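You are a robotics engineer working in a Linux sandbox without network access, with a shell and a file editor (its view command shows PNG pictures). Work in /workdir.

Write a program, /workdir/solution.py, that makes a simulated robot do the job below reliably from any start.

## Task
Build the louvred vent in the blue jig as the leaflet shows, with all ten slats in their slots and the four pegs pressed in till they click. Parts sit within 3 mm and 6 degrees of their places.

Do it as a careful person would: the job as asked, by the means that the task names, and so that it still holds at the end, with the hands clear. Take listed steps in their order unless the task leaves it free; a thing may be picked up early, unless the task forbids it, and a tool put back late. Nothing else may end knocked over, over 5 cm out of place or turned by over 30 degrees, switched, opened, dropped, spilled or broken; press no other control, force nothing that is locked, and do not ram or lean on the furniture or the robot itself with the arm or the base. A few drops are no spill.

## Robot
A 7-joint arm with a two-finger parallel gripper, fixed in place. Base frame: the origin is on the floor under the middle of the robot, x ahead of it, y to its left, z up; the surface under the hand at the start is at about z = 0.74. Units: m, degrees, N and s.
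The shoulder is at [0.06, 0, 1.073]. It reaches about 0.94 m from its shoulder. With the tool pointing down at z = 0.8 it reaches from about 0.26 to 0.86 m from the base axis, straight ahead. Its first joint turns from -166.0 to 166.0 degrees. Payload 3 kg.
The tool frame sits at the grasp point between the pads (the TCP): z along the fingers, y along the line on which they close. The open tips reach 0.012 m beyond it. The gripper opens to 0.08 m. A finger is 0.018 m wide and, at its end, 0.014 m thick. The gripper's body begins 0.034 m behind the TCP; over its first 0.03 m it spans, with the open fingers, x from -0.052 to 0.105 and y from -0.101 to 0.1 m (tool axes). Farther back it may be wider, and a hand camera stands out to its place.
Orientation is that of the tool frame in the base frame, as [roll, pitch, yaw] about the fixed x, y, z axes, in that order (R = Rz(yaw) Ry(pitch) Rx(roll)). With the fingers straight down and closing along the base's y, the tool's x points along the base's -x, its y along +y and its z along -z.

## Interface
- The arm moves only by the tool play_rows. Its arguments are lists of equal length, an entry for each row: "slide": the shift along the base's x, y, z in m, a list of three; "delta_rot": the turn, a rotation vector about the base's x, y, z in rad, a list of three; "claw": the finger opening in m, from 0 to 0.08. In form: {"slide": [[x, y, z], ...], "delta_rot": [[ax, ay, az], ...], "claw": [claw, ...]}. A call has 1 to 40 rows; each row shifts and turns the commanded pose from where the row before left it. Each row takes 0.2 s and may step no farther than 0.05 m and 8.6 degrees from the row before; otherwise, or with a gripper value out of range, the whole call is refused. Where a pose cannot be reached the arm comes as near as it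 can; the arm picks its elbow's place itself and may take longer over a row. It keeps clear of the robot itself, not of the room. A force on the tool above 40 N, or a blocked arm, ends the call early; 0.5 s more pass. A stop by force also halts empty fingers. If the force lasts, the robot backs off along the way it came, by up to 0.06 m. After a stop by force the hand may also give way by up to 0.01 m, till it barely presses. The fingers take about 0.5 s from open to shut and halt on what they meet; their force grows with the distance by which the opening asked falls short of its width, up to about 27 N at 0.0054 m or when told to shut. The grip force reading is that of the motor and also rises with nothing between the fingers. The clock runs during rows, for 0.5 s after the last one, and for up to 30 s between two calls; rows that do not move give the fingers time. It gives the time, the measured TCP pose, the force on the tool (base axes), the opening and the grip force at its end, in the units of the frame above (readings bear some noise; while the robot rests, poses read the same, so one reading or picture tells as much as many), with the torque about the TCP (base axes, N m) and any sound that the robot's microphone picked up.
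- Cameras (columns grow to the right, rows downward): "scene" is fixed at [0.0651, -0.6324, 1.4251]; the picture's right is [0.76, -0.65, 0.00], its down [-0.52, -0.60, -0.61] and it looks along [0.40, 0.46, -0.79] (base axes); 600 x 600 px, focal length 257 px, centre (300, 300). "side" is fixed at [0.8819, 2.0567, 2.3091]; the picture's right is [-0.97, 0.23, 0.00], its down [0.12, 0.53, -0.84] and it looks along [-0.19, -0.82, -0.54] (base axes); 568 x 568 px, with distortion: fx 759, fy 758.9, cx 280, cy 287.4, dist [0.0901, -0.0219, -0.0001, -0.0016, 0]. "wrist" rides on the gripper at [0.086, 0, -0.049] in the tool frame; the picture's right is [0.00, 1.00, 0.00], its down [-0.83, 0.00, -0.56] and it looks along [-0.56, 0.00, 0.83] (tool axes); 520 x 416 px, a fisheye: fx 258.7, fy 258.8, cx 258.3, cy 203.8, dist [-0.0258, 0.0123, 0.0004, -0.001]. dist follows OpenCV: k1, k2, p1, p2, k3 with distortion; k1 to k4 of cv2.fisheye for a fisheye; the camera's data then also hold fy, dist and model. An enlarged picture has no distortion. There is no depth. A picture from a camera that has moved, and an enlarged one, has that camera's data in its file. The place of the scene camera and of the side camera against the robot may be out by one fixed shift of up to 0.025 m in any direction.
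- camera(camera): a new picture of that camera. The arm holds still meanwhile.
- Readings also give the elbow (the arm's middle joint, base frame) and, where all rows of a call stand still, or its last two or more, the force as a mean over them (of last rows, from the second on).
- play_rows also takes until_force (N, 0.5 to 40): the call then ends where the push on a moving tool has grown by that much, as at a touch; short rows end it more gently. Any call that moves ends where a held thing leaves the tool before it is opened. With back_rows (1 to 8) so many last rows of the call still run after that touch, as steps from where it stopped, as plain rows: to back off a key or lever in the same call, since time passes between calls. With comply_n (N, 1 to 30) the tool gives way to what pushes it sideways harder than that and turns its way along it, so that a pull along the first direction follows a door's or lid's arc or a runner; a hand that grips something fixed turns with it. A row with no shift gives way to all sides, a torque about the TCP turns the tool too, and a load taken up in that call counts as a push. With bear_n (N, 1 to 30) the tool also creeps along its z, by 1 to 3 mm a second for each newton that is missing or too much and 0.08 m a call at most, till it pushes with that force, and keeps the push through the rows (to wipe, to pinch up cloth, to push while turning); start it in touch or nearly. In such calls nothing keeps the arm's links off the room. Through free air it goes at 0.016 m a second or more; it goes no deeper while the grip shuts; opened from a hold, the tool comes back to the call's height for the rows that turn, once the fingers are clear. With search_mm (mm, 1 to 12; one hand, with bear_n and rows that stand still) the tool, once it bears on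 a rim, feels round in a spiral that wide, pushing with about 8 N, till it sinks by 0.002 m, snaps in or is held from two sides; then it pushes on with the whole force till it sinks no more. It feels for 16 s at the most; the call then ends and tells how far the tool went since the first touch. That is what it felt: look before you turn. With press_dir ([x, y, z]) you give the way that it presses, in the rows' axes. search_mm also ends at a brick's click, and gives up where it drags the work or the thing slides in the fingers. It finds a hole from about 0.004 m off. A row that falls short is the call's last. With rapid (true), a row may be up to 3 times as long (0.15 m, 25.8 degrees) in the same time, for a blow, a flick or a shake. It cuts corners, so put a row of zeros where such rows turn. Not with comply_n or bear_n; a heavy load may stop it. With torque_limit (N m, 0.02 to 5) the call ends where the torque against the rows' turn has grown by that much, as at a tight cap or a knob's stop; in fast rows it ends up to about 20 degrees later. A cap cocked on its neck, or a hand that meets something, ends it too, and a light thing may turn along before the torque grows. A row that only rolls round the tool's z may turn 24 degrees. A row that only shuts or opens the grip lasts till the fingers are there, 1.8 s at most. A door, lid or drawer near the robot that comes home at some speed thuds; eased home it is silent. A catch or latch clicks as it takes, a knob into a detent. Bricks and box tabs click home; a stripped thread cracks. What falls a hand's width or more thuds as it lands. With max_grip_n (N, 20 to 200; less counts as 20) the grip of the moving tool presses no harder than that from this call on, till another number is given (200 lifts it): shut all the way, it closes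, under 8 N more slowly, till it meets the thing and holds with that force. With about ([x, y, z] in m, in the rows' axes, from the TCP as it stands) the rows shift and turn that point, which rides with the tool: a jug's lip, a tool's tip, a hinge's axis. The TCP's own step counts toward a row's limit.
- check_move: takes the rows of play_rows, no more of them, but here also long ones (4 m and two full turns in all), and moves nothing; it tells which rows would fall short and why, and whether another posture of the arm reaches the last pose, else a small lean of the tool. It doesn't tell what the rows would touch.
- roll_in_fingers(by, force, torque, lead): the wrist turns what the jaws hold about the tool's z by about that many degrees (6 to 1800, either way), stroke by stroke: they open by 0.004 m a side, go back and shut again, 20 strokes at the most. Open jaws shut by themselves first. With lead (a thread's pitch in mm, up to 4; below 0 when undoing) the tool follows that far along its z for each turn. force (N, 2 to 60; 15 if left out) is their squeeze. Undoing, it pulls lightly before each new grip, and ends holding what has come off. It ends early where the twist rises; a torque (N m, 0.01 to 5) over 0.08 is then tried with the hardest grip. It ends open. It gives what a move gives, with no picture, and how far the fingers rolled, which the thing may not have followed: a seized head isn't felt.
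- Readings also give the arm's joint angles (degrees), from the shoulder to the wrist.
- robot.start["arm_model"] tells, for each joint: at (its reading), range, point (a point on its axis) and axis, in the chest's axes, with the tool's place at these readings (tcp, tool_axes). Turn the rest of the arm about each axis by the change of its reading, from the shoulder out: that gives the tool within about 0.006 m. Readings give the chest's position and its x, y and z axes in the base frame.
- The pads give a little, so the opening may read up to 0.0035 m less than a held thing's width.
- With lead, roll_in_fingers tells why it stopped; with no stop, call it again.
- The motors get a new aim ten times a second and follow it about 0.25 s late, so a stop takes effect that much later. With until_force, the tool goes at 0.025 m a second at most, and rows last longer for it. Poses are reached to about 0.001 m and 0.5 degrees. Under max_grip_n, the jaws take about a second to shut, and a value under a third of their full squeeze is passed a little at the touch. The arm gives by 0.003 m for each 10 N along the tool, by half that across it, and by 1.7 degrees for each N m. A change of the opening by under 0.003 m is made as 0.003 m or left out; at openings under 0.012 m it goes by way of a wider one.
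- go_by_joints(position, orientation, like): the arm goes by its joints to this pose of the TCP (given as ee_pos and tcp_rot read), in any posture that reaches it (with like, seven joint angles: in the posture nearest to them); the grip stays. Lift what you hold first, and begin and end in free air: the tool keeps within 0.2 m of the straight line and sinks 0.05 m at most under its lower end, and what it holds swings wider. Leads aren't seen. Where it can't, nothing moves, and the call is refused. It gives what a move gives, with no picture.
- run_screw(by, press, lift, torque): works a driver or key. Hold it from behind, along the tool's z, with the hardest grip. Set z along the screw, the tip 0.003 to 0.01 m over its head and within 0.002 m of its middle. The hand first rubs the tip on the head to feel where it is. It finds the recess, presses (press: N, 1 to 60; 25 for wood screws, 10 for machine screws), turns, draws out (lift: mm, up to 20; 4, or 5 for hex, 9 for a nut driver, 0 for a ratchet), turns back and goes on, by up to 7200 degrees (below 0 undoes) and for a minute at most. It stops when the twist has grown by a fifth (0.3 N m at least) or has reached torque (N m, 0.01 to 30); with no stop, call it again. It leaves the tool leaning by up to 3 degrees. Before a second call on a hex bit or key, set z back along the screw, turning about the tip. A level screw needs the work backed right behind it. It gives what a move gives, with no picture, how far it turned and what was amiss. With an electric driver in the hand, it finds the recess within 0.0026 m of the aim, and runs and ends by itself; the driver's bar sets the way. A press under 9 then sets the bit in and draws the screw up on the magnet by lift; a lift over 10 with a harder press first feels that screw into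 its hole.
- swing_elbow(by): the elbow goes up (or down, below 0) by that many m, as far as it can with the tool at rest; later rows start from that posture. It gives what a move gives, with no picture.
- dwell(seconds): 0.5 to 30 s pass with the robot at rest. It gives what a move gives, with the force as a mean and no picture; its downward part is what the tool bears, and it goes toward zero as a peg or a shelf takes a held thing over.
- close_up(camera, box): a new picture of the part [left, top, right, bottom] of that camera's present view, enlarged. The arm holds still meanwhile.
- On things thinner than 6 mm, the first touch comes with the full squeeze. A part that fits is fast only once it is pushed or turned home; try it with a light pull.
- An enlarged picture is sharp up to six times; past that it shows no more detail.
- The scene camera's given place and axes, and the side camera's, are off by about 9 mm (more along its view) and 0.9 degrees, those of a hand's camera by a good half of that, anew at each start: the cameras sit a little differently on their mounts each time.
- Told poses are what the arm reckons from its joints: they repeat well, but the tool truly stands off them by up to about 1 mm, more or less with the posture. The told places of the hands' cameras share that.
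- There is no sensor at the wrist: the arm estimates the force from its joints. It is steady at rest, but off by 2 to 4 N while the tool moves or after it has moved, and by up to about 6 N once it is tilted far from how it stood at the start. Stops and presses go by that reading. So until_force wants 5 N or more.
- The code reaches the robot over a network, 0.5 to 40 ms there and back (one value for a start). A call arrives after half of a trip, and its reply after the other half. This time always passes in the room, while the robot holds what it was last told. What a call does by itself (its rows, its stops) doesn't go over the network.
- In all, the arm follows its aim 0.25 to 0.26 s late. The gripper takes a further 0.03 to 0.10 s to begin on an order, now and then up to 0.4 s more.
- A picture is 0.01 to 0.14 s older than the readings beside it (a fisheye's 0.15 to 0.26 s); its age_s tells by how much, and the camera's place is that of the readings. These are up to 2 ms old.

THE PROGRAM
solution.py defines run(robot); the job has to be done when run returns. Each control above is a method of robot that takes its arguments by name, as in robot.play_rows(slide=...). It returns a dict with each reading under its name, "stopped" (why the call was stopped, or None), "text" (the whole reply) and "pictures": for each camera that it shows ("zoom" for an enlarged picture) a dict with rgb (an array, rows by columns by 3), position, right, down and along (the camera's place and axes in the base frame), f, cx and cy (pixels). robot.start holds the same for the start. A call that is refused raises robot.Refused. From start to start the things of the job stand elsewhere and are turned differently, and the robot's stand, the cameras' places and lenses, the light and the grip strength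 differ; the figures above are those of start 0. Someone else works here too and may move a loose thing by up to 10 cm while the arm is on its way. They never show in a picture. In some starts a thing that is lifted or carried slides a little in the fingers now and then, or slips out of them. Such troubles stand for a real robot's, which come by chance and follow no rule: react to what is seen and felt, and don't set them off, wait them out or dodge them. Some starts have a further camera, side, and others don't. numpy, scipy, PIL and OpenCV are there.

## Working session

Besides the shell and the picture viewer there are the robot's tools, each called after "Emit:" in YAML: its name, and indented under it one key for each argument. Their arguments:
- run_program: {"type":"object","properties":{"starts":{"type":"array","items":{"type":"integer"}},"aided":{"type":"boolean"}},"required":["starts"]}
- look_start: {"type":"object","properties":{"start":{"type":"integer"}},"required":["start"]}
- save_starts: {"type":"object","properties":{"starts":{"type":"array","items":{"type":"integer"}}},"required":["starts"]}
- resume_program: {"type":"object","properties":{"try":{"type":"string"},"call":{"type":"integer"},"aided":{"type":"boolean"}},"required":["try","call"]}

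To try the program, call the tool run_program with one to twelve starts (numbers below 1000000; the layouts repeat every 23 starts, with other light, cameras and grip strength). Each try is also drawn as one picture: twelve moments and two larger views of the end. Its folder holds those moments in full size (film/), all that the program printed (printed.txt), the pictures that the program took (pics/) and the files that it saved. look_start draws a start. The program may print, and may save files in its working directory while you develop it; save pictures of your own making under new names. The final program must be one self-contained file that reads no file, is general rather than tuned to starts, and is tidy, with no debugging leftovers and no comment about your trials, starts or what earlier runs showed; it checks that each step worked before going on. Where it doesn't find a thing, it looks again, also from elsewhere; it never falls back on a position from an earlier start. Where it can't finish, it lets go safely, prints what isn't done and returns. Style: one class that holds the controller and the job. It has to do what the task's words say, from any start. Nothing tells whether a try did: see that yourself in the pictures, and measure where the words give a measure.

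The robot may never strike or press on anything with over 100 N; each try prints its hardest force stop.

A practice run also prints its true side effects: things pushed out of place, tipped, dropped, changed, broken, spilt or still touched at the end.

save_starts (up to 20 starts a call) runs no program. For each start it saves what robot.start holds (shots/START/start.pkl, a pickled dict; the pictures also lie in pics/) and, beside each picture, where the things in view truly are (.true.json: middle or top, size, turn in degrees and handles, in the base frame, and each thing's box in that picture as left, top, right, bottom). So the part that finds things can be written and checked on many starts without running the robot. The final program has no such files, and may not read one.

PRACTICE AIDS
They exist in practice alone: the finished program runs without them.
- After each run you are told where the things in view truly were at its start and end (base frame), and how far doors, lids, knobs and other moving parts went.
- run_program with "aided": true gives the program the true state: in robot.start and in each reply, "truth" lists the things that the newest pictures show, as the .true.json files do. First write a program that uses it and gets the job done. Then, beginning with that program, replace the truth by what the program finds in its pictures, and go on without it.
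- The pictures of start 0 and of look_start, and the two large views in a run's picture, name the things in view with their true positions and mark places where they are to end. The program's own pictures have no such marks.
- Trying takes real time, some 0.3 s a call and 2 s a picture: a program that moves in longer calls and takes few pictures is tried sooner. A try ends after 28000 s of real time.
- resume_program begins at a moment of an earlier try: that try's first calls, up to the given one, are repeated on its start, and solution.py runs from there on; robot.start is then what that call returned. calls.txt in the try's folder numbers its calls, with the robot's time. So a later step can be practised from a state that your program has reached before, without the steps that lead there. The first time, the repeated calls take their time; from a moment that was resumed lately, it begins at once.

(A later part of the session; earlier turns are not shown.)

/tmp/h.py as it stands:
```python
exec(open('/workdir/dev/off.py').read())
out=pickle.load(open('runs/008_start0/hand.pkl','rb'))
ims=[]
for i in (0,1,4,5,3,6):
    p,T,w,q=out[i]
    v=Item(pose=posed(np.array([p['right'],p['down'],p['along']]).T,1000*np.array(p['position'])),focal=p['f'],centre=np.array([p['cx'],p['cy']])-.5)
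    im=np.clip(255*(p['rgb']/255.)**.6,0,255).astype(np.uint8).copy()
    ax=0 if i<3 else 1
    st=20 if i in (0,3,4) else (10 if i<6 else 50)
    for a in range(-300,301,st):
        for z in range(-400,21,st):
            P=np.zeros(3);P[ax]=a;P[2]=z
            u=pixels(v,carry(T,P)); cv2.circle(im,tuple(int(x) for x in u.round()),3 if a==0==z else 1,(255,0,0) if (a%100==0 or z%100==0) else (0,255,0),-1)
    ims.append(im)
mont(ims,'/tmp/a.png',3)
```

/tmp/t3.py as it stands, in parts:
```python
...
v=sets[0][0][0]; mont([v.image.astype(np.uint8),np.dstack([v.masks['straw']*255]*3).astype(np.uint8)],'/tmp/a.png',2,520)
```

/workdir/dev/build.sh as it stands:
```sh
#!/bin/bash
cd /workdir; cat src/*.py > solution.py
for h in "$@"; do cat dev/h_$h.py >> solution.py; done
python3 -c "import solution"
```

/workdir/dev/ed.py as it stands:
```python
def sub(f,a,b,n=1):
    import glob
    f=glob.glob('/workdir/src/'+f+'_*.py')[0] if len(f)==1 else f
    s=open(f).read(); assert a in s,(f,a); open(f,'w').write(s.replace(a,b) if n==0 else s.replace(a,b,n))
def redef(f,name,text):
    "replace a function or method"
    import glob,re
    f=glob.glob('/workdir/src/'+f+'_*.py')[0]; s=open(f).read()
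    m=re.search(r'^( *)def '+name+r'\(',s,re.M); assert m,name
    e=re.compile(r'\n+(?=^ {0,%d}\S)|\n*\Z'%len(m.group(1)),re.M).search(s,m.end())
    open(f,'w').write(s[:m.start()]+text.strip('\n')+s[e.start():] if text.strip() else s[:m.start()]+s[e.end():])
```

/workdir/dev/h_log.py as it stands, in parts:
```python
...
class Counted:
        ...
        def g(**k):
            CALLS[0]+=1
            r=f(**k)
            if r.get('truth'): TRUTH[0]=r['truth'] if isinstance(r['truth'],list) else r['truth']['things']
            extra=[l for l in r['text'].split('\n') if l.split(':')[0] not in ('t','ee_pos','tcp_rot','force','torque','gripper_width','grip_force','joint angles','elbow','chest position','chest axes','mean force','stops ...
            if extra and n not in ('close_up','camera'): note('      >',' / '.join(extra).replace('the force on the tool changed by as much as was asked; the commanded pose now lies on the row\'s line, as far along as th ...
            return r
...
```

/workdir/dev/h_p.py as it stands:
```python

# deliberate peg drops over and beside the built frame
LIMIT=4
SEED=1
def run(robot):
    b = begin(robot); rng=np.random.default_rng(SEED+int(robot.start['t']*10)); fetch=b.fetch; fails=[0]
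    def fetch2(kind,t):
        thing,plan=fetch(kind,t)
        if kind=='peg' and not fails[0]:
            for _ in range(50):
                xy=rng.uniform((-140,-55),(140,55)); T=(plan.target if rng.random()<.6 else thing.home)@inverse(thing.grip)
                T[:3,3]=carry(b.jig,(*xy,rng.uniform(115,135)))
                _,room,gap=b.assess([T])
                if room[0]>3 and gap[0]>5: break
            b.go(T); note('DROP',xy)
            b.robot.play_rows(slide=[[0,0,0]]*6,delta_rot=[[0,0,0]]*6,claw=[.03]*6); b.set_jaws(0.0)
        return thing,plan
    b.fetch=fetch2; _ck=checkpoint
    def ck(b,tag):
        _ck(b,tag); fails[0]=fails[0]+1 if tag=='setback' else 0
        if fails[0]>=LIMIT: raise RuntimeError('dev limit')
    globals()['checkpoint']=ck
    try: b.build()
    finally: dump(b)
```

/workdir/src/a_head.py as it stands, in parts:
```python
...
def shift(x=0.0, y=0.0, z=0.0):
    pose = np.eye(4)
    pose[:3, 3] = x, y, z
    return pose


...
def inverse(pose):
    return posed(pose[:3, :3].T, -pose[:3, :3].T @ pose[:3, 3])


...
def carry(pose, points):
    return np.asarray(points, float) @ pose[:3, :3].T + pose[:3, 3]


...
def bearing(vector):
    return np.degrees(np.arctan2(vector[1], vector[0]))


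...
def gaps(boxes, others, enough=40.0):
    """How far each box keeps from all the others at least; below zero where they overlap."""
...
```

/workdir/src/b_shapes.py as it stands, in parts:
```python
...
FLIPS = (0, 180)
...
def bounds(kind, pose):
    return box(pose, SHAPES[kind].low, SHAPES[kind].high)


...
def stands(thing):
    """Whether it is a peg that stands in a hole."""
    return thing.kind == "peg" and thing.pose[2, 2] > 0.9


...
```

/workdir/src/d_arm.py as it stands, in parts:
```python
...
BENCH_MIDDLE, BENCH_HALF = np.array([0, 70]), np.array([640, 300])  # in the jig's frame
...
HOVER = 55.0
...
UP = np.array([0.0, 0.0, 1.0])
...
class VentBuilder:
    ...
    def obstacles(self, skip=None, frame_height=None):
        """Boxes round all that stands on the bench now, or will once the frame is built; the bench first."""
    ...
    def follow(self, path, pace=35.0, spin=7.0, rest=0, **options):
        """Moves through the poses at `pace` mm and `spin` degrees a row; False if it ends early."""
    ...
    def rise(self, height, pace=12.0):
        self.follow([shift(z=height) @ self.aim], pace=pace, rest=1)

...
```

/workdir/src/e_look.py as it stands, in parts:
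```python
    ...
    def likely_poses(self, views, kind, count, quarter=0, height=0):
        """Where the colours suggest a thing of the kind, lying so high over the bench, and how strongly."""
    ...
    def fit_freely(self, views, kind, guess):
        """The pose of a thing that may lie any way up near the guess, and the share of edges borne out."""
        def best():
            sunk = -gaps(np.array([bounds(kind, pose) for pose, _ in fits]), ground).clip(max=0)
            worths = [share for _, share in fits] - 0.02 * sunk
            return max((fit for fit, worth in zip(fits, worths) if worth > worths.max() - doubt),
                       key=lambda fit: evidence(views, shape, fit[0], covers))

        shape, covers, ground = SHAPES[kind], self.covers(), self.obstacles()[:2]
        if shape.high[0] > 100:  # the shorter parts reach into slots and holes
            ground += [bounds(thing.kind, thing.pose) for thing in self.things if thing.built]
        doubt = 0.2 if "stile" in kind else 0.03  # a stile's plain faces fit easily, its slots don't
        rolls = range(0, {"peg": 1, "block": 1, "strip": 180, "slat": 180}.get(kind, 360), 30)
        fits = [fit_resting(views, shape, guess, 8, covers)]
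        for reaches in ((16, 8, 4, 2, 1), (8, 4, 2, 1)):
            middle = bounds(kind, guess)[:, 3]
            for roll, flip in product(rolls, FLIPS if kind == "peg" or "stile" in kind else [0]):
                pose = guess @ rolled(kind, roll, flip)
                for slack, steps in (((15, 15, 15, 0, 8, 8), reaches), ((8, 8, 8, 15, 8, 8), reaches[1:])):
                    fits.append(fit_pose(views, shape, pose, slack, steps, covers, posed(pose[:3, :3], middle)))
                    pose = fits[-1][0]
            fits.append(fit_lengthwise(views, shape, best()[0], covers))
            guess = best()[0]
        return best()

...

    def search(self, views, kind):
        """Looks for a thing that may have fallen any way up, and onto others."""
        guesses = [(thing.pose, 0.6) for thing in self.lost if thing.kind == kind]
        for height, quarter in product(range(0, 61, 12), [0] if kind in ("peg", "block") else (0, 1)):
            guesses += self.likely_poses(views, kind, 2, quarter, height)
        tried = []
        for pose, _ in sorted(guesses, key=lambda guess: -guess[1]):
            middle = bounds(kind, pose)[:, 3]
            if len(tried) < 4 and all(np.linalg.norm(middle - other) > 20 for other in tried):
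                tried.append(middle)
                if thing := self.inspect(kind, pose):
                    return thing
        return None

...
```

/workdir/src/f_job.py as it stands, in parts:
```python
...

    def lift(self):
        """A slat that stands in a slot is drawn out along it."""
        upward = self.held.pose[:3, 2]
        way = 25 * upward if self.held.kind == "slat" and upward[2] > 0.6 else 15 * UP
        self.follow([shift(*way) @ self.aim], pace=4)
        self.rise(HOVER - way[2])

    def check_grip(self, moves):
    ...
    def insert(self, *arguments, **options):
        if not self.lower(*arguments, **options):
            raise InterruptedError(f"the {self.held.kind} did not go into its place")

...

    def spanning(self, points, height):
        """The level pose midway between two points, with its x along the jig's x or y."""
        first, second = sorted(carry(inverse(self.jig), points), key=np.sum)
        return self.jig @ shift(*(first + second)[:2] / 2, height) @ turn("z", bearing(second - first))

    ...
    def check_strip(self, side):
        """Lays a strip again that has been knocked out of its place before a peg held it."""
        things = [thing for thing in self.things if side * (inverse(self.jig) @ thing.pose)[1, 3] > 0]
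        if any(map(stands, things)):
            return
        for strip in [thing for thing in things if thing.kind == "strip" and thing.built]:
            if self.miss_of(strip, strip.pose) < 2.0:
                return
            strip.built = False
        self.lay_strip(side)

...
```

View /tmp/a.png

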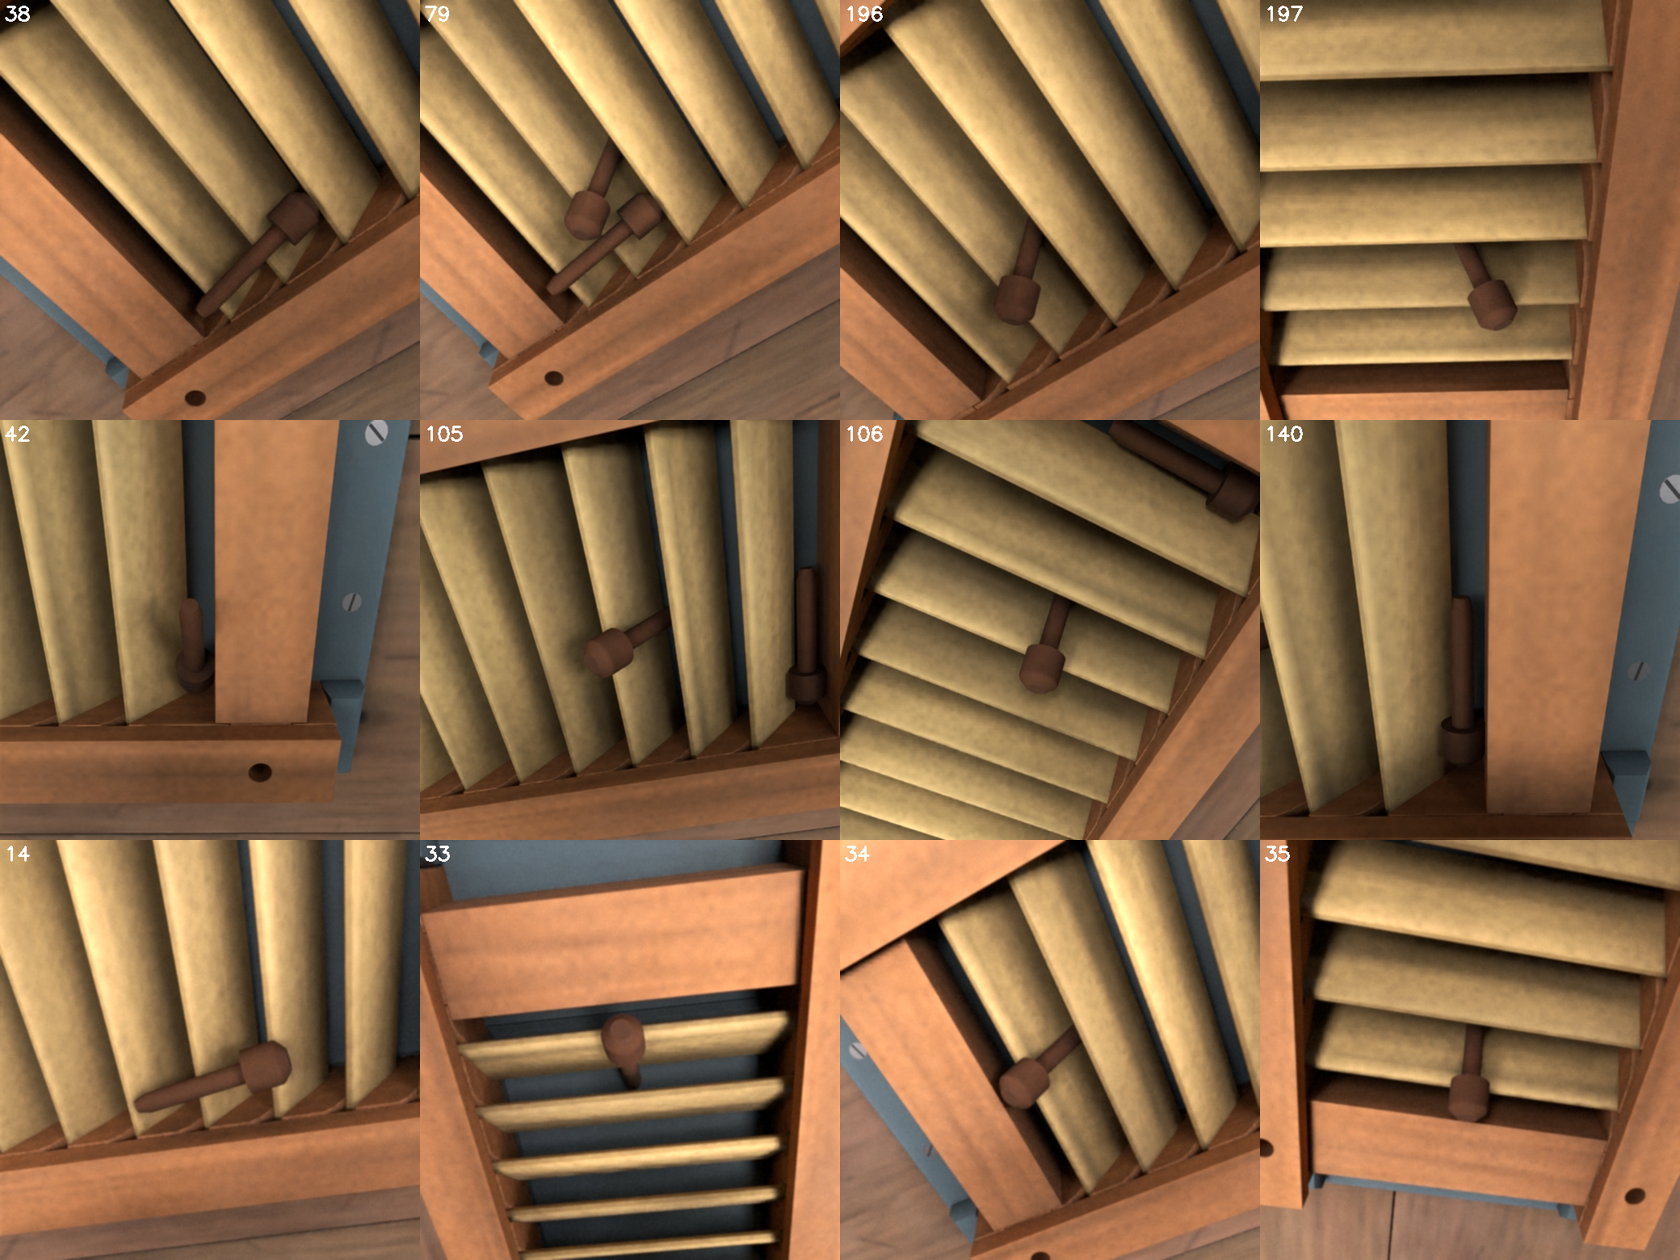

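```bash
cd /workdir; grep -a -v -e drift -e CHECKP -e posture -e "row .*: force" runs/051_start69/notes.txt | awk -F'[][]' '$2>=1183 && $2<=1305' | cut -c1-150 | head -30; grep -n "def likely_poses" -A42 src/e_look.py; grep -n "def fit_pose" -A30 src/c_vision.py; grep -n "stands(" src/*.py | cut -c1-140
```

```text
[1183] inspect peg 195 0.89 (100.08 28.55 39.79 -23.04 34.81 0.53) 0 from (95.16 26.79 47.15 -14.65 83.08 16.27)
[1183] hole (-0.45 0.29 -11.41)
[1185] pick peg 198 share 0.97 0.96 (-0.17 0.21 -0.15 -0.02 0 0.02) 30 (-7.1 0 9.19 0 -50 0)
[1194]   grip 14.6 (0.35 0.39 -0.04 0 0.21 0.02) [-1.2, 0.7, 0.4]
[1199]   in hand 200 (-7.6 4.8 0) 0.56 0.1
[1199]   SLID
[1204]   down (0 0) 10.54 (10.52 10.52) [-2.2, 0.8, 2.2] [0.01, -0.08, 0.25]
[1207]   down (1.6 0) 10.64 (10.62 10.62) [-1.6, 2.2, 1.8] [-0.01, -0.01, 0.16]
[1213]   down (0.8 1.39) 10.94 (10.92 10.92) [-1.9, 1.2, 1.0] [-0.01, -0.18, 0.17]
[1217]   down (-0.8 1.39) 11.04 (11.1 11.1) [-1.0, 1.7, 0.8] [-0.1, -0.09, 0.16]
[1220]   down (-1.6 0) 10.54 (10.49 10.49) [-0.5, 1.3, 1.2] [-0.11, -0.13, 0.11]
[1224]   down (-0.8 -1.39) 10.44 (10.53 10.53) [-0.8, 2.1, 2.2] [-0.27, -0.13, -0.03]
[1230]   down (0.8 -1.39) 9.94 (9.89 9.89) [-1.5, 2.1, 3.1] [-0.26, -0.06, 0.12]
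[1236]   down (3.2 0) 10.34 (10.43 10.43) [-1.8, 2.3, 2.6] [-0.22, -0.04, 0.16]
[1242]   down (2.59 1.88) 10.94 (10.92 10.92) [-0.9, 1.1, 2.7] [-0.19, 0.01, 0.2]
[1248]   down (0.99 3.04) 10.64 (10.7 10.7) [-0.9, 0.8, 3.5] [-0.21, 0.13, 0.22]
[1254]   down (-0.99 3.04) 11.24 (11.19 11.19) [-0.9, 1.3, 2.2] [-0.15, 0.06, 0.06]
[1260]   down (-2.59 1.88) 10.94 (10.95 10.95) [0.4, 0.7, 1.8] [-0.13, 0.21, 0.17]
[1264]   down (-3.2 0) 11.34 (11.35 11.35) [0.0, 0.3, 2.9] [0.02, 0.12, 0.29]
[1270]   down (-2.59 -1.88) 11.45 (11.45 11.45) [-0.2, 0.7, 3.0] [0.03, 0.07, 0.25]
[1276]   down (-0.99 -3.04) 11.34 (11.38 11.38) [-0.5, 2.2, 3.7] [-0.07, 0.05, 0.16]
[1282]   down (0.99 -3.04) 9.84 (9.79 9.79) [-1.8, 3.2, 2.9] [-0.14, -0.08, 0.02]
[1288]   down (2.59 -1.88) 10.14 (10.26 10.26) [-2.3, 4.1, 2.5] [0.03, -0.15, 0.04]
[1294]   down (0 0) 10.64 (10.54 10.54) [-2.7, 0.0, 2.0] [-0.2, -0.19, 0.12]
[1295] SETBACK the peg did not go into its place
[1299]   in hand 201 (-5.6 3.2 0) 0.56 0.27
[1299]   SLID
[1301]   down (0 0) 2.04 (2.04 2.04) [-0.1, 1.1, 5.6] [0.13, 0.04, 0.15]
148:    def likely_poses(self, views, kind, count, quarter=0, height=0):
149-        """Where the colours suggest a thing of the kind, lying so high over the bench, and how strongly."""
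150-        shape, rest = SHAPES[kind], resting(kind, quarter)
151-        frame = self.jig @ shift(*SEARCH_MIDDLE, height - JIG_THICKNESS)
152-        top = carry(rest, shape.corners)[:, 2].max()
153-        levels = (6,) if kind == "peg" else (max(2, top - 18) if kind in ("rail", "slat") else 2, top - 2)
154-        covers = [(other, pose) for other, pose in self.covers()
155-                  if other.colour == shape.colour or carry(pose, other.corners)[:, 2].max() > frame[2, 3] + 8]
156-        step = 4.0 if shape.high[0] > 90 else 2.0
157-        plan = colour_plan(views, shape.colour, frame, levels, SEARCH_HALF, step, covers)
158-        return [(frame @ place @ rest, likeness)
159-                for place, likeness in likely_places(plan, shape, rest, SEARCH_HALF, step, count)]
160-
161-    def find_upright(self, views, kind, count):
162-        """Up to `count` things of the kind that lie properly on the bench."""
163-        shape, covers, found = SHAPES[kind], self.covers(), []
164-        for guess, likeness in self.likely_poses(views, kind, count + 3):
165-            near = nearest_views(views, shape, guess)
166-            pose, share = fit_lengthwise(near, shape, guess, covers)
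167-            if kind == "peg" and gaps(bounds(kind, pose)[None], self.obstacles()[1:]) < -3:
168-                pose, share = fit_pose(near, shape, pose, (4, 4, 4, 15, 15, 0), (8, 4, 2, 1), covers)
169-                pose = level_peg(pose)
170-            if min(likeness, share) > 0.35 and likeness * share > 0.25:
171-                found.append((likeness * share, pose))
172-        found.sort(key=lambda fit: -fit[0])
173-        note("found", kind, np.array([fit[0] for fit in found]))
174-        return [new_thing(kind, pose) for _, pose in found[:count]]
175-
176-    def take_stock(self, views):
177-        for kind, count in STOCK.items():
178-            self.things += self.find_upright(views, kind, count)
179-            if kind == "slat":
180-                self.add_racks()
181-        self.find_missing(views)
182-
183-    def settled(self, kind, pose):
184-        """The thing at a pose that was fitted freely; set exactly level if it lies on the bench."""
185-        if kind == "peg":
186-            pose = level_peg(pose)
187-        elif kind in ("strip", "slat") and quarter_of(kind, pose) > 1:
188-            pose = pose @ rolled(kind, 180)
189-        quarter = quarter_of(kind, pose)
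190-        flat = pose @ inverse(resting(kind, quarter))
132:def fit_pose(views, shape, pose, slack, reaches, covers=(), pivot=None):
133-    """Moves the pose till the model's edges lie on the pictures'.
134-
135-    `slack` tells how far the pose is expected to be off along and about the axes of `pivot`, else its own.
136-    Returns the pose and the share of the model's edges that the pictures bear out.
137-    """
138-    stiffness = 1 / np.maximum(np.r_[slack[:3], np.radians(slack[3:])], 1e-7) ** 2
139-    nudges = np.diag([1e-2] * 3 + [1e-4] * 3)
140-    pivot = pose if pivot is None else pivot
141-    offset, change, matches = inverse(pivot) @ pose, np.zeros(6), []
142-    for reach in reaches:
143-        kinds = (True, False) if reach <= 2.5 and len(shape.creases) else (True,)
144-        matches = [match_edges(view, shape, pivot @ twist(change) @ offset, kind, reach, covers)
145-                   for view in views for kind in kinds]
146-        matches = [match for match in matches if match]
147-        if not matches:
148-            return pose, 0.0
149-        weight, span = (np.concatenate([getattr(m, key) for m in matches]) for key in ("weight", "span"))
150-        for tolerance in (0.8, 0.4, 0.25, 0.25):
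151-            errors = [np.concatenate([misses(m, pivot @ twist(change + nudge) @ offset) for m in matches])
152-                      for nudge in (0, *nudges)]
153-            slopes = (np.array(errors[1:]) - errors[0]) / nudges.diagonal()[:, None]
154-            trust = slopes * weight / (1 + (errors[0] / (tolerance * span)) ** 2) ** 2 / span
155-            change -= np.linalg.solve(trust @ slopes.T + np.diag(stiffness), trust @ errors[0] + stiffness * change)
156-    pose = pivot @ twist(change) @ offset
157-    agree = np.concatenate([borne_out(match, pose) for match in matches])
158-    return pose, agree.mean() * min(1.0, len(agree) / 30)
159-
160-
161-def fit_resting(views, shape, pose, reach, covers=()):
162-    """Like fit_pose, for a thing that can only have slid and turned on a level surface."""
src/b_shapes.py:202:def stands(thing):
src/f_job.py:364:        things = [thing for thing in self.loose(kind) if not (quarter_of(kind, thing.pose) or stands(thing))]
src/f_job.py:533:        peg = next((peg for peg in self.loose("peg") if stands(peg) and apart(peg.pose, hole)[0] < 45), None)
```

```bash
cd /workdir; python3 - <<'E'
import sys; sys.path.insert(0,'dev')
from ed import *
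redef('src/f_job.py','lift','''    def lift(self):
        """A slat that stands in a slot, or a peg that leans between slats, is drawn out the way it went in."""
        upward = self.held.pose[:3, 2]
        way = 32 * upward if self.held.kind in ("slat", "peg") and upward[2] > 0.6 else 15 * UP
        self.follow([shift(*way) @ self.aim], pace=4)
        self.rise(HOVER - way[2])
''')
sub('src/b_shapes.py','''def stands(thing):
    """Whether it is a peg that stands in a hole."""
    return thing.kind == "peg" and thing.pose[2, 2] > 0.9


''','')
sub('src/f_job.py','''    def spanning(self''','''    def in_hole(self, thing):
        return thing.kind == "peg" and thing.pose[2, 2] > 0.9 and abs((inverse(self.jig) @ thing.pose)[1, 3]) > 65

    def spanning(self''')
sub('src/f_job.py','or stands(thing))]','or self.in_hole(thing))]')
sub('src/f_job.py','if stands(peg) and','if self.in_hole(peg) and')
sub('src/f_job.py','map(stands, things)','map(self.in_hole, things)')
sub('src/e_look.py','''        rolls = range(0, {"peg": 1, "block": 1, "strip": 180, "slat": 180}.get(kind, 360), 30)
''','''        rolls = (0, 35, -35) if kind == "peg" else range(0, {"block": 1, "strip": 180, "slat": 180}.get(kind, 360), 30)
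        flips = (0, 35, -35, 145, 180, 215) if kind == "peg" else FLIPS if "stile" in kind else [0]
''')
sub('src/e_look.py','product(rolls, FLIPS if kind == "peg" or "stile" in kind else [0])','product(rolls, flips)')
sub('src/e_look.py','''            guesses += self.likely_poses(views, kind, 2, quarter, height)
        tried = []
        for pose, _ in sorted(guesses, key=lambda guess: -guess[1]):
''','''            guesses += self.likely_poses(views, kind, 4, quarter, height)
        tried = []
        for pose, _ in sorted(guesses, key=lambda guess: (not self.could_lie(kind, guess[0]), -guess[1])):
''')
sub('src/e_look.py','''    def search(self''','''    def could_lie(self, kind, pose):
        """Whether a thing at the pose would be over the bench, with something to bear it."""
        body = bounds(kind, pose)
        over_bench = (np.abs(carry(inverse(self.jig), body[:, 3])[:2] - BENCH_MIDDLE) < BENCH_HALF).all()
        return over_bench and gaps(body[None], self.obstacles())[0] < 14

    def search(self''')
E
cat dev/insp.py; time python3 dev/insp.py 051_start69 052_start74 053_start72 2>&1 | cut -c1-200 | grep -v -e " 6[0-9][0-9]\." -e "\[6[0-9][0-9]\." -e "-6[0-9][0-9]\." | head -50
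```

```text
exec(open('/workdir/dev/off.py').read())
import re
rng=np.random.default_rng(0)
for run in sys.argv[1:]:
    r=Run(run); b=r.b
    for l in open(r.dir+'/notes.txt'):
        m=re.search(r'inspect ([a-z ]+) (\d+) ',l)
        if not m: continue
        kind,n=m.group(1),int(m.group(2)); v=np.array(re.findall(r'\(([^)]*)\)',l)[-1].split(),float)
        g=b.jig@twist(np.r_[v[:3],np.radians(v[3:])]); b.things=r.log[n]['things']
        if 'from' not in l: g=shift(*rng.normal(0,4,3))@g
        V=[b.anchored(r.view(i)) for i in range(n,n+3)]; t0=time.time()
        p,s=b.fit_freely(V,kind,g); print(run,kind,n,round(s,2),bounds(kind,p)[:,3].round(),'roll',round(bearing(p[2,2:0:-1])),'was',round(bearing(g[2,2:0:-1])),round(time.time()-t0))
051_start69 peg 13 0.89 [ 453. -146.  790.] roll -121 was 0 1
051_start69 peg 37 0.4 [ 495. -329.  790.] roll 147 was 0 1
051_start69 peg 46 0.0 [ 736. -854.  783.] roll 0 was 0 0
051_start69 peg 59 0.87 [ 494. -322.  789.] roll 162 was 0 0
051_start69 peg 78 0.35 [ 490. -307.  798.] roll 176 was 0 1
051_start69 peg 81 0.0 [ 716. -858.  807.] roll 0 was 0 0
051_start69 peg 84 0.16 [ 729. -865.  753.] roll 2 was 0 1
051_start69 peg 87 0.0 [ 750. -858.  795.] roll 0 was 0 1
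051_start69 peg 100 0.43 [ 492. -329.  786.] roll 179 was 0 0
051_start69 peg 103 0.0 [ 761. -866.  807.] roll 0 was 0 0
051_start69 peg 106 0.82 [ 490. -322.  789.] roll 167 was 0 1
051_start69 peg 109 0.0 [ 761. -866.  807.] roll 0 was 0 0
051_start69 peg 112 0.07 [801. 462. 780.] roll 0 was 0 1
051_start69 peg 115 0.16 [758. 455. 804.] roll 3 was 0 1
051_start69 peg 118 0.03 [810. 440. 806.] roll -1 was 0 1
051_start69 peg 138 0.18 [ 728. -867.  760.] roll -86 was 0 1
051_start69 peg 141 0.1 [ 732. -854.  803.] roll -127 was 0 1
051_start69 peg 164 0.19 [ 707. -866.  759.] roll -86 was 0 1
051_start69 peg 167 0.22 [ 773. -864.  806.] roll 22 was 0 1
051_start69 peg 170 0.13 [ 743. -871.  780.] roll -105 was 0 1
051_start69 peg 173 0.16 [ 716. -879.  795.] roll 0 was 0 1
051_start69 peg 186 0.16 [ 726. -841.  807.] roll 0 was 0 1
051_start69 peg 189 0.15 [ 739. -858.  792.] roll -6 was 0 1
051_start69 peg 192 0.24 [ 775. -866.  809.] roll 179 was 0 1
051_start69 peg 195 0.89 [ 469. -303.  778.] roll -27 was 0 1
052_start74 peg 13 0.92 [522. -65. 790.] roll 175 was -1 1
052_start74 peg 41 0.47 [535.   3. 770.] roll 20 was 2 0
052_start74 peg 44 0.0 [ 820. -807.  806.] roll 0 was 0 1
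052_start74 peg 47 0.38 [787. 498. 811.] roll 9 was 0 1
052_start74 peg 50 0.0 [ 762. -803.  806.] roll 0 was 0 0
052_start74 peg 63 0.39 [535.   2. 770.] roll 18 was 2 1
052_start74 peg 66 0.03 [ 804. -817.  759.] roll 1 was 0 1
052_start74 peg 69 0.0 [ 774. -819.  806.] roll 180 was 0 1
052_start74 peg 72 0.28 [801. 509. 788.] roll -22 was 0 1
052_start74 peg 85 0.56 [534.   3. 768.] roll 18 was 2 0
052_start74 peg 104 0.66 [503. -96. 771.] roll 1 was 0 1
052_start74 peg 117 0.14 [ 754. -811.  811.] roll 167 was 0 1
052_start74 peg 120 0.1 [ 776. -801.  798.] roll 170 was 0 1
052_start74 peg 123 0.16 [ 792. -818.  756.] roll 96 was 0 1
052_start74 peg 126 0.3 [779. 490. 822.] roll -33 was 0 1
052_start74 peg 139 0.76 [522. -16. 767.] roll 15 was 0 1
053_start72 peg 13 0.89 [507. 331. 789.] roll -5 was -2 1
053_start72 peg 33 0.73 [595. 180. 771.] roll -9 was 0 0
053_start72 peg 49 0.91 [508. 324. 789.] roll 110 was 0 1
053_start72 peg 52 0.1 [159. 866. 830.] roll 177 was 0 1
053_start72 peg 55 0.0 [1060.  -70.  807.] roll 0 was 0 0
053_start72 peg 58 0.06 [183. 887. 785.] roll 4 was 0 1
053_start72 peg 61 0.22 [200. 909. 763.] roll 16 was 0 1
053_start72 peg 81 0.12 [161. 887. 789.] roll 10 was 0 1
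053_start72 peg 84 0.32 [178. 885. 771.] roll 25 was 0 1Traceback (most recent call last):
  File "<stdin>", line 3, in <module>
  File "/workdir/dev/ed.py", line 8, in redef
    f=glob.glob('/workdir/src/'+f+'_*.py')[0]; s=open(f).read()
      ~~~~~~~~~~~~~~~~~~~~~~~~~~~~~~~~~~~~^^^
IndexError: list index out of range

real	0m42.292s
user	0m42.108s
sys	0m0.215s
```

```bash
cd /workdir; cat dev/ed.py; grep -c "in_hole" src/f_job.py; python3 - <<'E'
import sys; sys.path.insert(0,'dev')
from ed import *
redef('f','lift','''    def lift(self):
        """A slat that stands in a slot, or a peg that leans between slats, is drawn out the way it went in."""
        upward = self.held.pose[:3, 2]
        way = 32 * upward if self.held.kind in ("slat", "peg") and upward[2] > 0.6 else 15 * UP
        self.follow([shift(*way) @ self.aim], pace=4)
        self.rise(HOVER - way[2])
''')
sub('src/b_shapes.py','''def stands(thing):
    """Whether it is a peg that stands in a hole."""
    return thing.kind == "peg" and thing.pose[2, 2] > 0.9


''','')
sub('src/f_job.py','''    def spanning(self''','''    def in_hole(self, thing):
        return thing.kind == "peg" and thing.pose[2, 2] > 0.9 and abs((inverse(self.jig) @ thing.pose)[1, 3]) > 65

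    def spanning(self''')
sub('src/f_job.py','or stands(thing))]','or self.in_hole(thing))]')
sub('src/f_job.py','if stands(peg) and','if self.in_hole(peg) and')
sub('src/f_job.py','map(stands, things)','map(self.in_hole, things)')
sub('src/e_look.py','''        rolls = range(0, {"peg": 1, "block": 1, "strip": 180, "slat": 180}.get(kind, 360), 30)
''','''        rolls = (0, 35, -35) if kind == "peg" else range(0, {"block": 1, "strip": 180, "slat": 180}.get(kind, 360), 30)
        flips = (0, 35, -35, 145, 180, 215) if kind == "peg" else FLIPS if "stile" in kind else [0]
''')
sub('src/e_look.py','product(rolls, FLIPS if kind == "peg" or "stile" in kind else [0])','product(rolls, flips)')
sub('src/e_look.py','''            guesses += self.likely_poses(views, kind, 2, quarter, height)
        tried = []
        for pose, _ in sorted(guesses, key=lambda guess: -guess[1]):
''','''            guesses += self.likely_poses(views, kind, 4, quarter, height)
        tried = []
        for pose, _ in sorted(guesses, key=lambda guess: (not self.could_lie(kind, guess[0]), -guess[1])):
''')
sub('src/e_look.py','''    def search(self''','''    def could_lie(self, kind, pose):
        """Whether a thing at the pose would be over the bench, with something to bear it."""
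        body = bounds(kind, pose)
        over_bench = (np.abs(carry(inverse(self.jig), body[:, 3])[:2] - BENCH_MIDDLE) < BENCH_HALF).all()
        return over_bench and gaps(body[None], self.obstacles())[0] < 14

    def search(self''')
E
python3 - <<'E'
s=open('/workdir/dev/insp.py').read()
s=s.replace("        if 'from' not in l:","        if abs(v[0])>600: continue\n        if 'from' not in l:").replace("bounds(kind,p)[:,3].round(),'roll',round(bearing(p[2,2:0:-1])),'was',round(bearing(g[2,2:0:-1]))","l.split()[4] if kind=='peg' else '',(inverse(b.jig)@p)[:3,3].round(),(inverse(b.jig)@p)[:3,2]")
open('/workdir/dev/insp.py','w').write(s)
E
time python3 dev/insp.py 051_start69 052_start74 053_start72 050_start70 2>&1 | cut -c1-200
```

```text
def sub(f,a,b,n=1):
    import glob
    f=glob.glob('/workdir/src/'+f+'_*.py')[0] if len(f)==1 else f
    s=open(f).read(); assert a in s,(f,a); open(f,'w').write(s.replace(a,b) if n==0 else s.replace(a,b,n))
def redef(f,name,text):
    "replace a function or method"
    import glob,re
    f=glob.glob('/workdir/src/'+f+'_*.py')[0]; s=open(f).read()
    m=re.search(r'^( *)def '+name+r'\(',s,re.M); assert m,name
    e=re.compile(r'\n+(?=^ {0,%d}\S)|\n*\Z'%len(m.group(1)),re.M).search(s,m.end())
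    open(f,'w').write(s[:m.start()]+text.strip('\n')+s[e.start():] if text.strip() else s[:m.start()]+s[e.end():])
0
051_start69 peg 13 0.89 0.9 [-53.   1.  36.] [ 0.79 -0.5  -0.36] 4
051_start69 peg 37 0.83 0.39 [99. 47. 37.] [-0.96 -0.07 -0.28] 4
051_start69 peg 59 0.86 0.87 [98. 47. 36.] [-0.96 -0.07 -0.28] 3
051_start69 peg 78 0.8 0.43 [98. 45. 36.] [-0.96  0.   -0.3 ] 3
051_start69 peg 100 0.84 0.39 [98. 45. 36.] [-0.96  0.   -0.29] 3
051_start69 peg 106 0.82 0.82 [98. 45. 36.] [-0.96 -0.   -0.29] 4
051_start69 peg 148 0.89 0.89 [ 10. 199.  -1.] [-0.99 -0.03  0.1 ] 4
051_start69 peg 195 0.9 0.89 [100.  29.  40.] [0.55 0.37 0.75] 3
052_start74 peg 13 0.93 0.93 [-81.  26.  37.] [ 0.96 -0.03 -0.27] 4
052_start74 peg 41 0.52 0.52 [-146.   44.   19.] [0.32 0.92 0.22] 3
052_start74 peg 63 0.89 0.42 [-143.   46.   26.] [-0.    0.74 -0.67] 3
052_start74 peg 85 0.56 0.56 [-150.   47.   20.] [0.84 0.53 0.12] 3
052_start74 peg 104 0.87 0.66 [-64.   7.  38.] [0.69 0.02 0.73] 3
052_start74 peg 139 0.75 0.76 [-143.   41.   19.] [0.   1.   0.08] 3
053_start72 peg 13 0.91 0.91 [-49.  44.  41.] [-0.97 -0.22  0.11] 3
053_start72 peg 33 0.84 0.73 [132.   2.  39.] [0.67 0.01 0.74] 3
053_start72 peg 49 0.91 0.9 [-42.  39.  36.] [-0.9  -0.33 -0.27] 4
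050_start70 slat 131 0.66  [-273.  -63.   -1.] [0.81 0.59 0.08] 5
050_start70 slat 143 0.77  [-440. -186.   78.] [-1.   -0.08 -0.  ] 5
050_start70 slat 150 0.64  [-441. -185.   21.] [-0.    0.05 -1.  ] 5
050_start70 peg 191 0.11 0.05 [-379.    2.   32.] [-0.1   0.45 -0.89] 3
050_start70 peg 194 0.87 0.88 [-330.  -22.   -0.] [-0.87  0.48  0.11] 3
050_start70 peg 220 0.0 0.0 [323.  73.  35.] [-0.01 -0.33  0.94] 6
050_start70 peg 223 0.87 0.87 [236.  38.   1.] [ 0.86  0.48 -0.16] 4
real	1m33.219s
user	1m32.625s
sys	0m0.228s
```

```bash
cd /workdir; cat dev/h_c.py; sed -i "s/if kind=='peg' and not fails\[0\]:/if kind=='peg' and not fails[0] and b.done%2:/; s/^LIMIT=.*/LIMIT=5/" dev/h_p.py && bash dev/build.sh log p; rm -f notes.txt
```

```text
# deliberate drops, to practise the recovery
RESUME=None
LIMIT=3
CHANCE={'slat':0.15,'strip':0.5,'peg':0.4,'rail':0.5,'near stile':0.5,'far stile':0.5}
SEED=3
def run(robot):
    b = begin(robot,RESUME)
    rng=np.random.default_rng(SEED+int(abs(robot.start['ee_pos'][1])*1e4))
    left=[None]; inner=b.robot; fetch=b.fetch; lift=b.lift; armed=[0]; fails=[0]
    class R:
        start=inner.start; Refused=inner.Refused
        def __getattr__(s,n): return getattr(inner,n)
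        def play_rows(s,**k):
            n=len(k['claw'])
            if not b.held: left[0]=None
            if left[0] is not None:
                if left[0]<n:
                    k['claw']=k['claw'][:left[0]]+[b.held.width/1000+.008]*(n-left[0]); note('DROP',b.held.kind,left[0],n); left[0]=None
                    inner.play_rows(**k)
                    return inner.play_rows(slide=[[0,0,0]]*8,delta_rot=[[0,0,0]]*8,claw=[k['claw'][-1]]*4+[0]*4)
                left[0]-=n
            return inner.play_rows(**k)
    b.robot=R()
    def fetch2(kind,t):
        armed[0]=fails[0]==0 and rng.random()<CHANCE[kind]; return fetch(kind,t)
    def lift2():
        if armed[0]: left[0]=int(rng.integers(4,30)); armed[0]=0
        lift()
    b.fetch=fetch2; b.lift=lift2
    _ck=checkpoint
    def ck(b,tag):
        _ck(b,tag); fails[0]=fails[0]+1 if tag=='setback' else 0
        if fails[0]>=LIMIT: raise RuntimeError('dev limit')
    globals()['checkpoint']=ck
    try: b.build()
    finally: dump(b)
```

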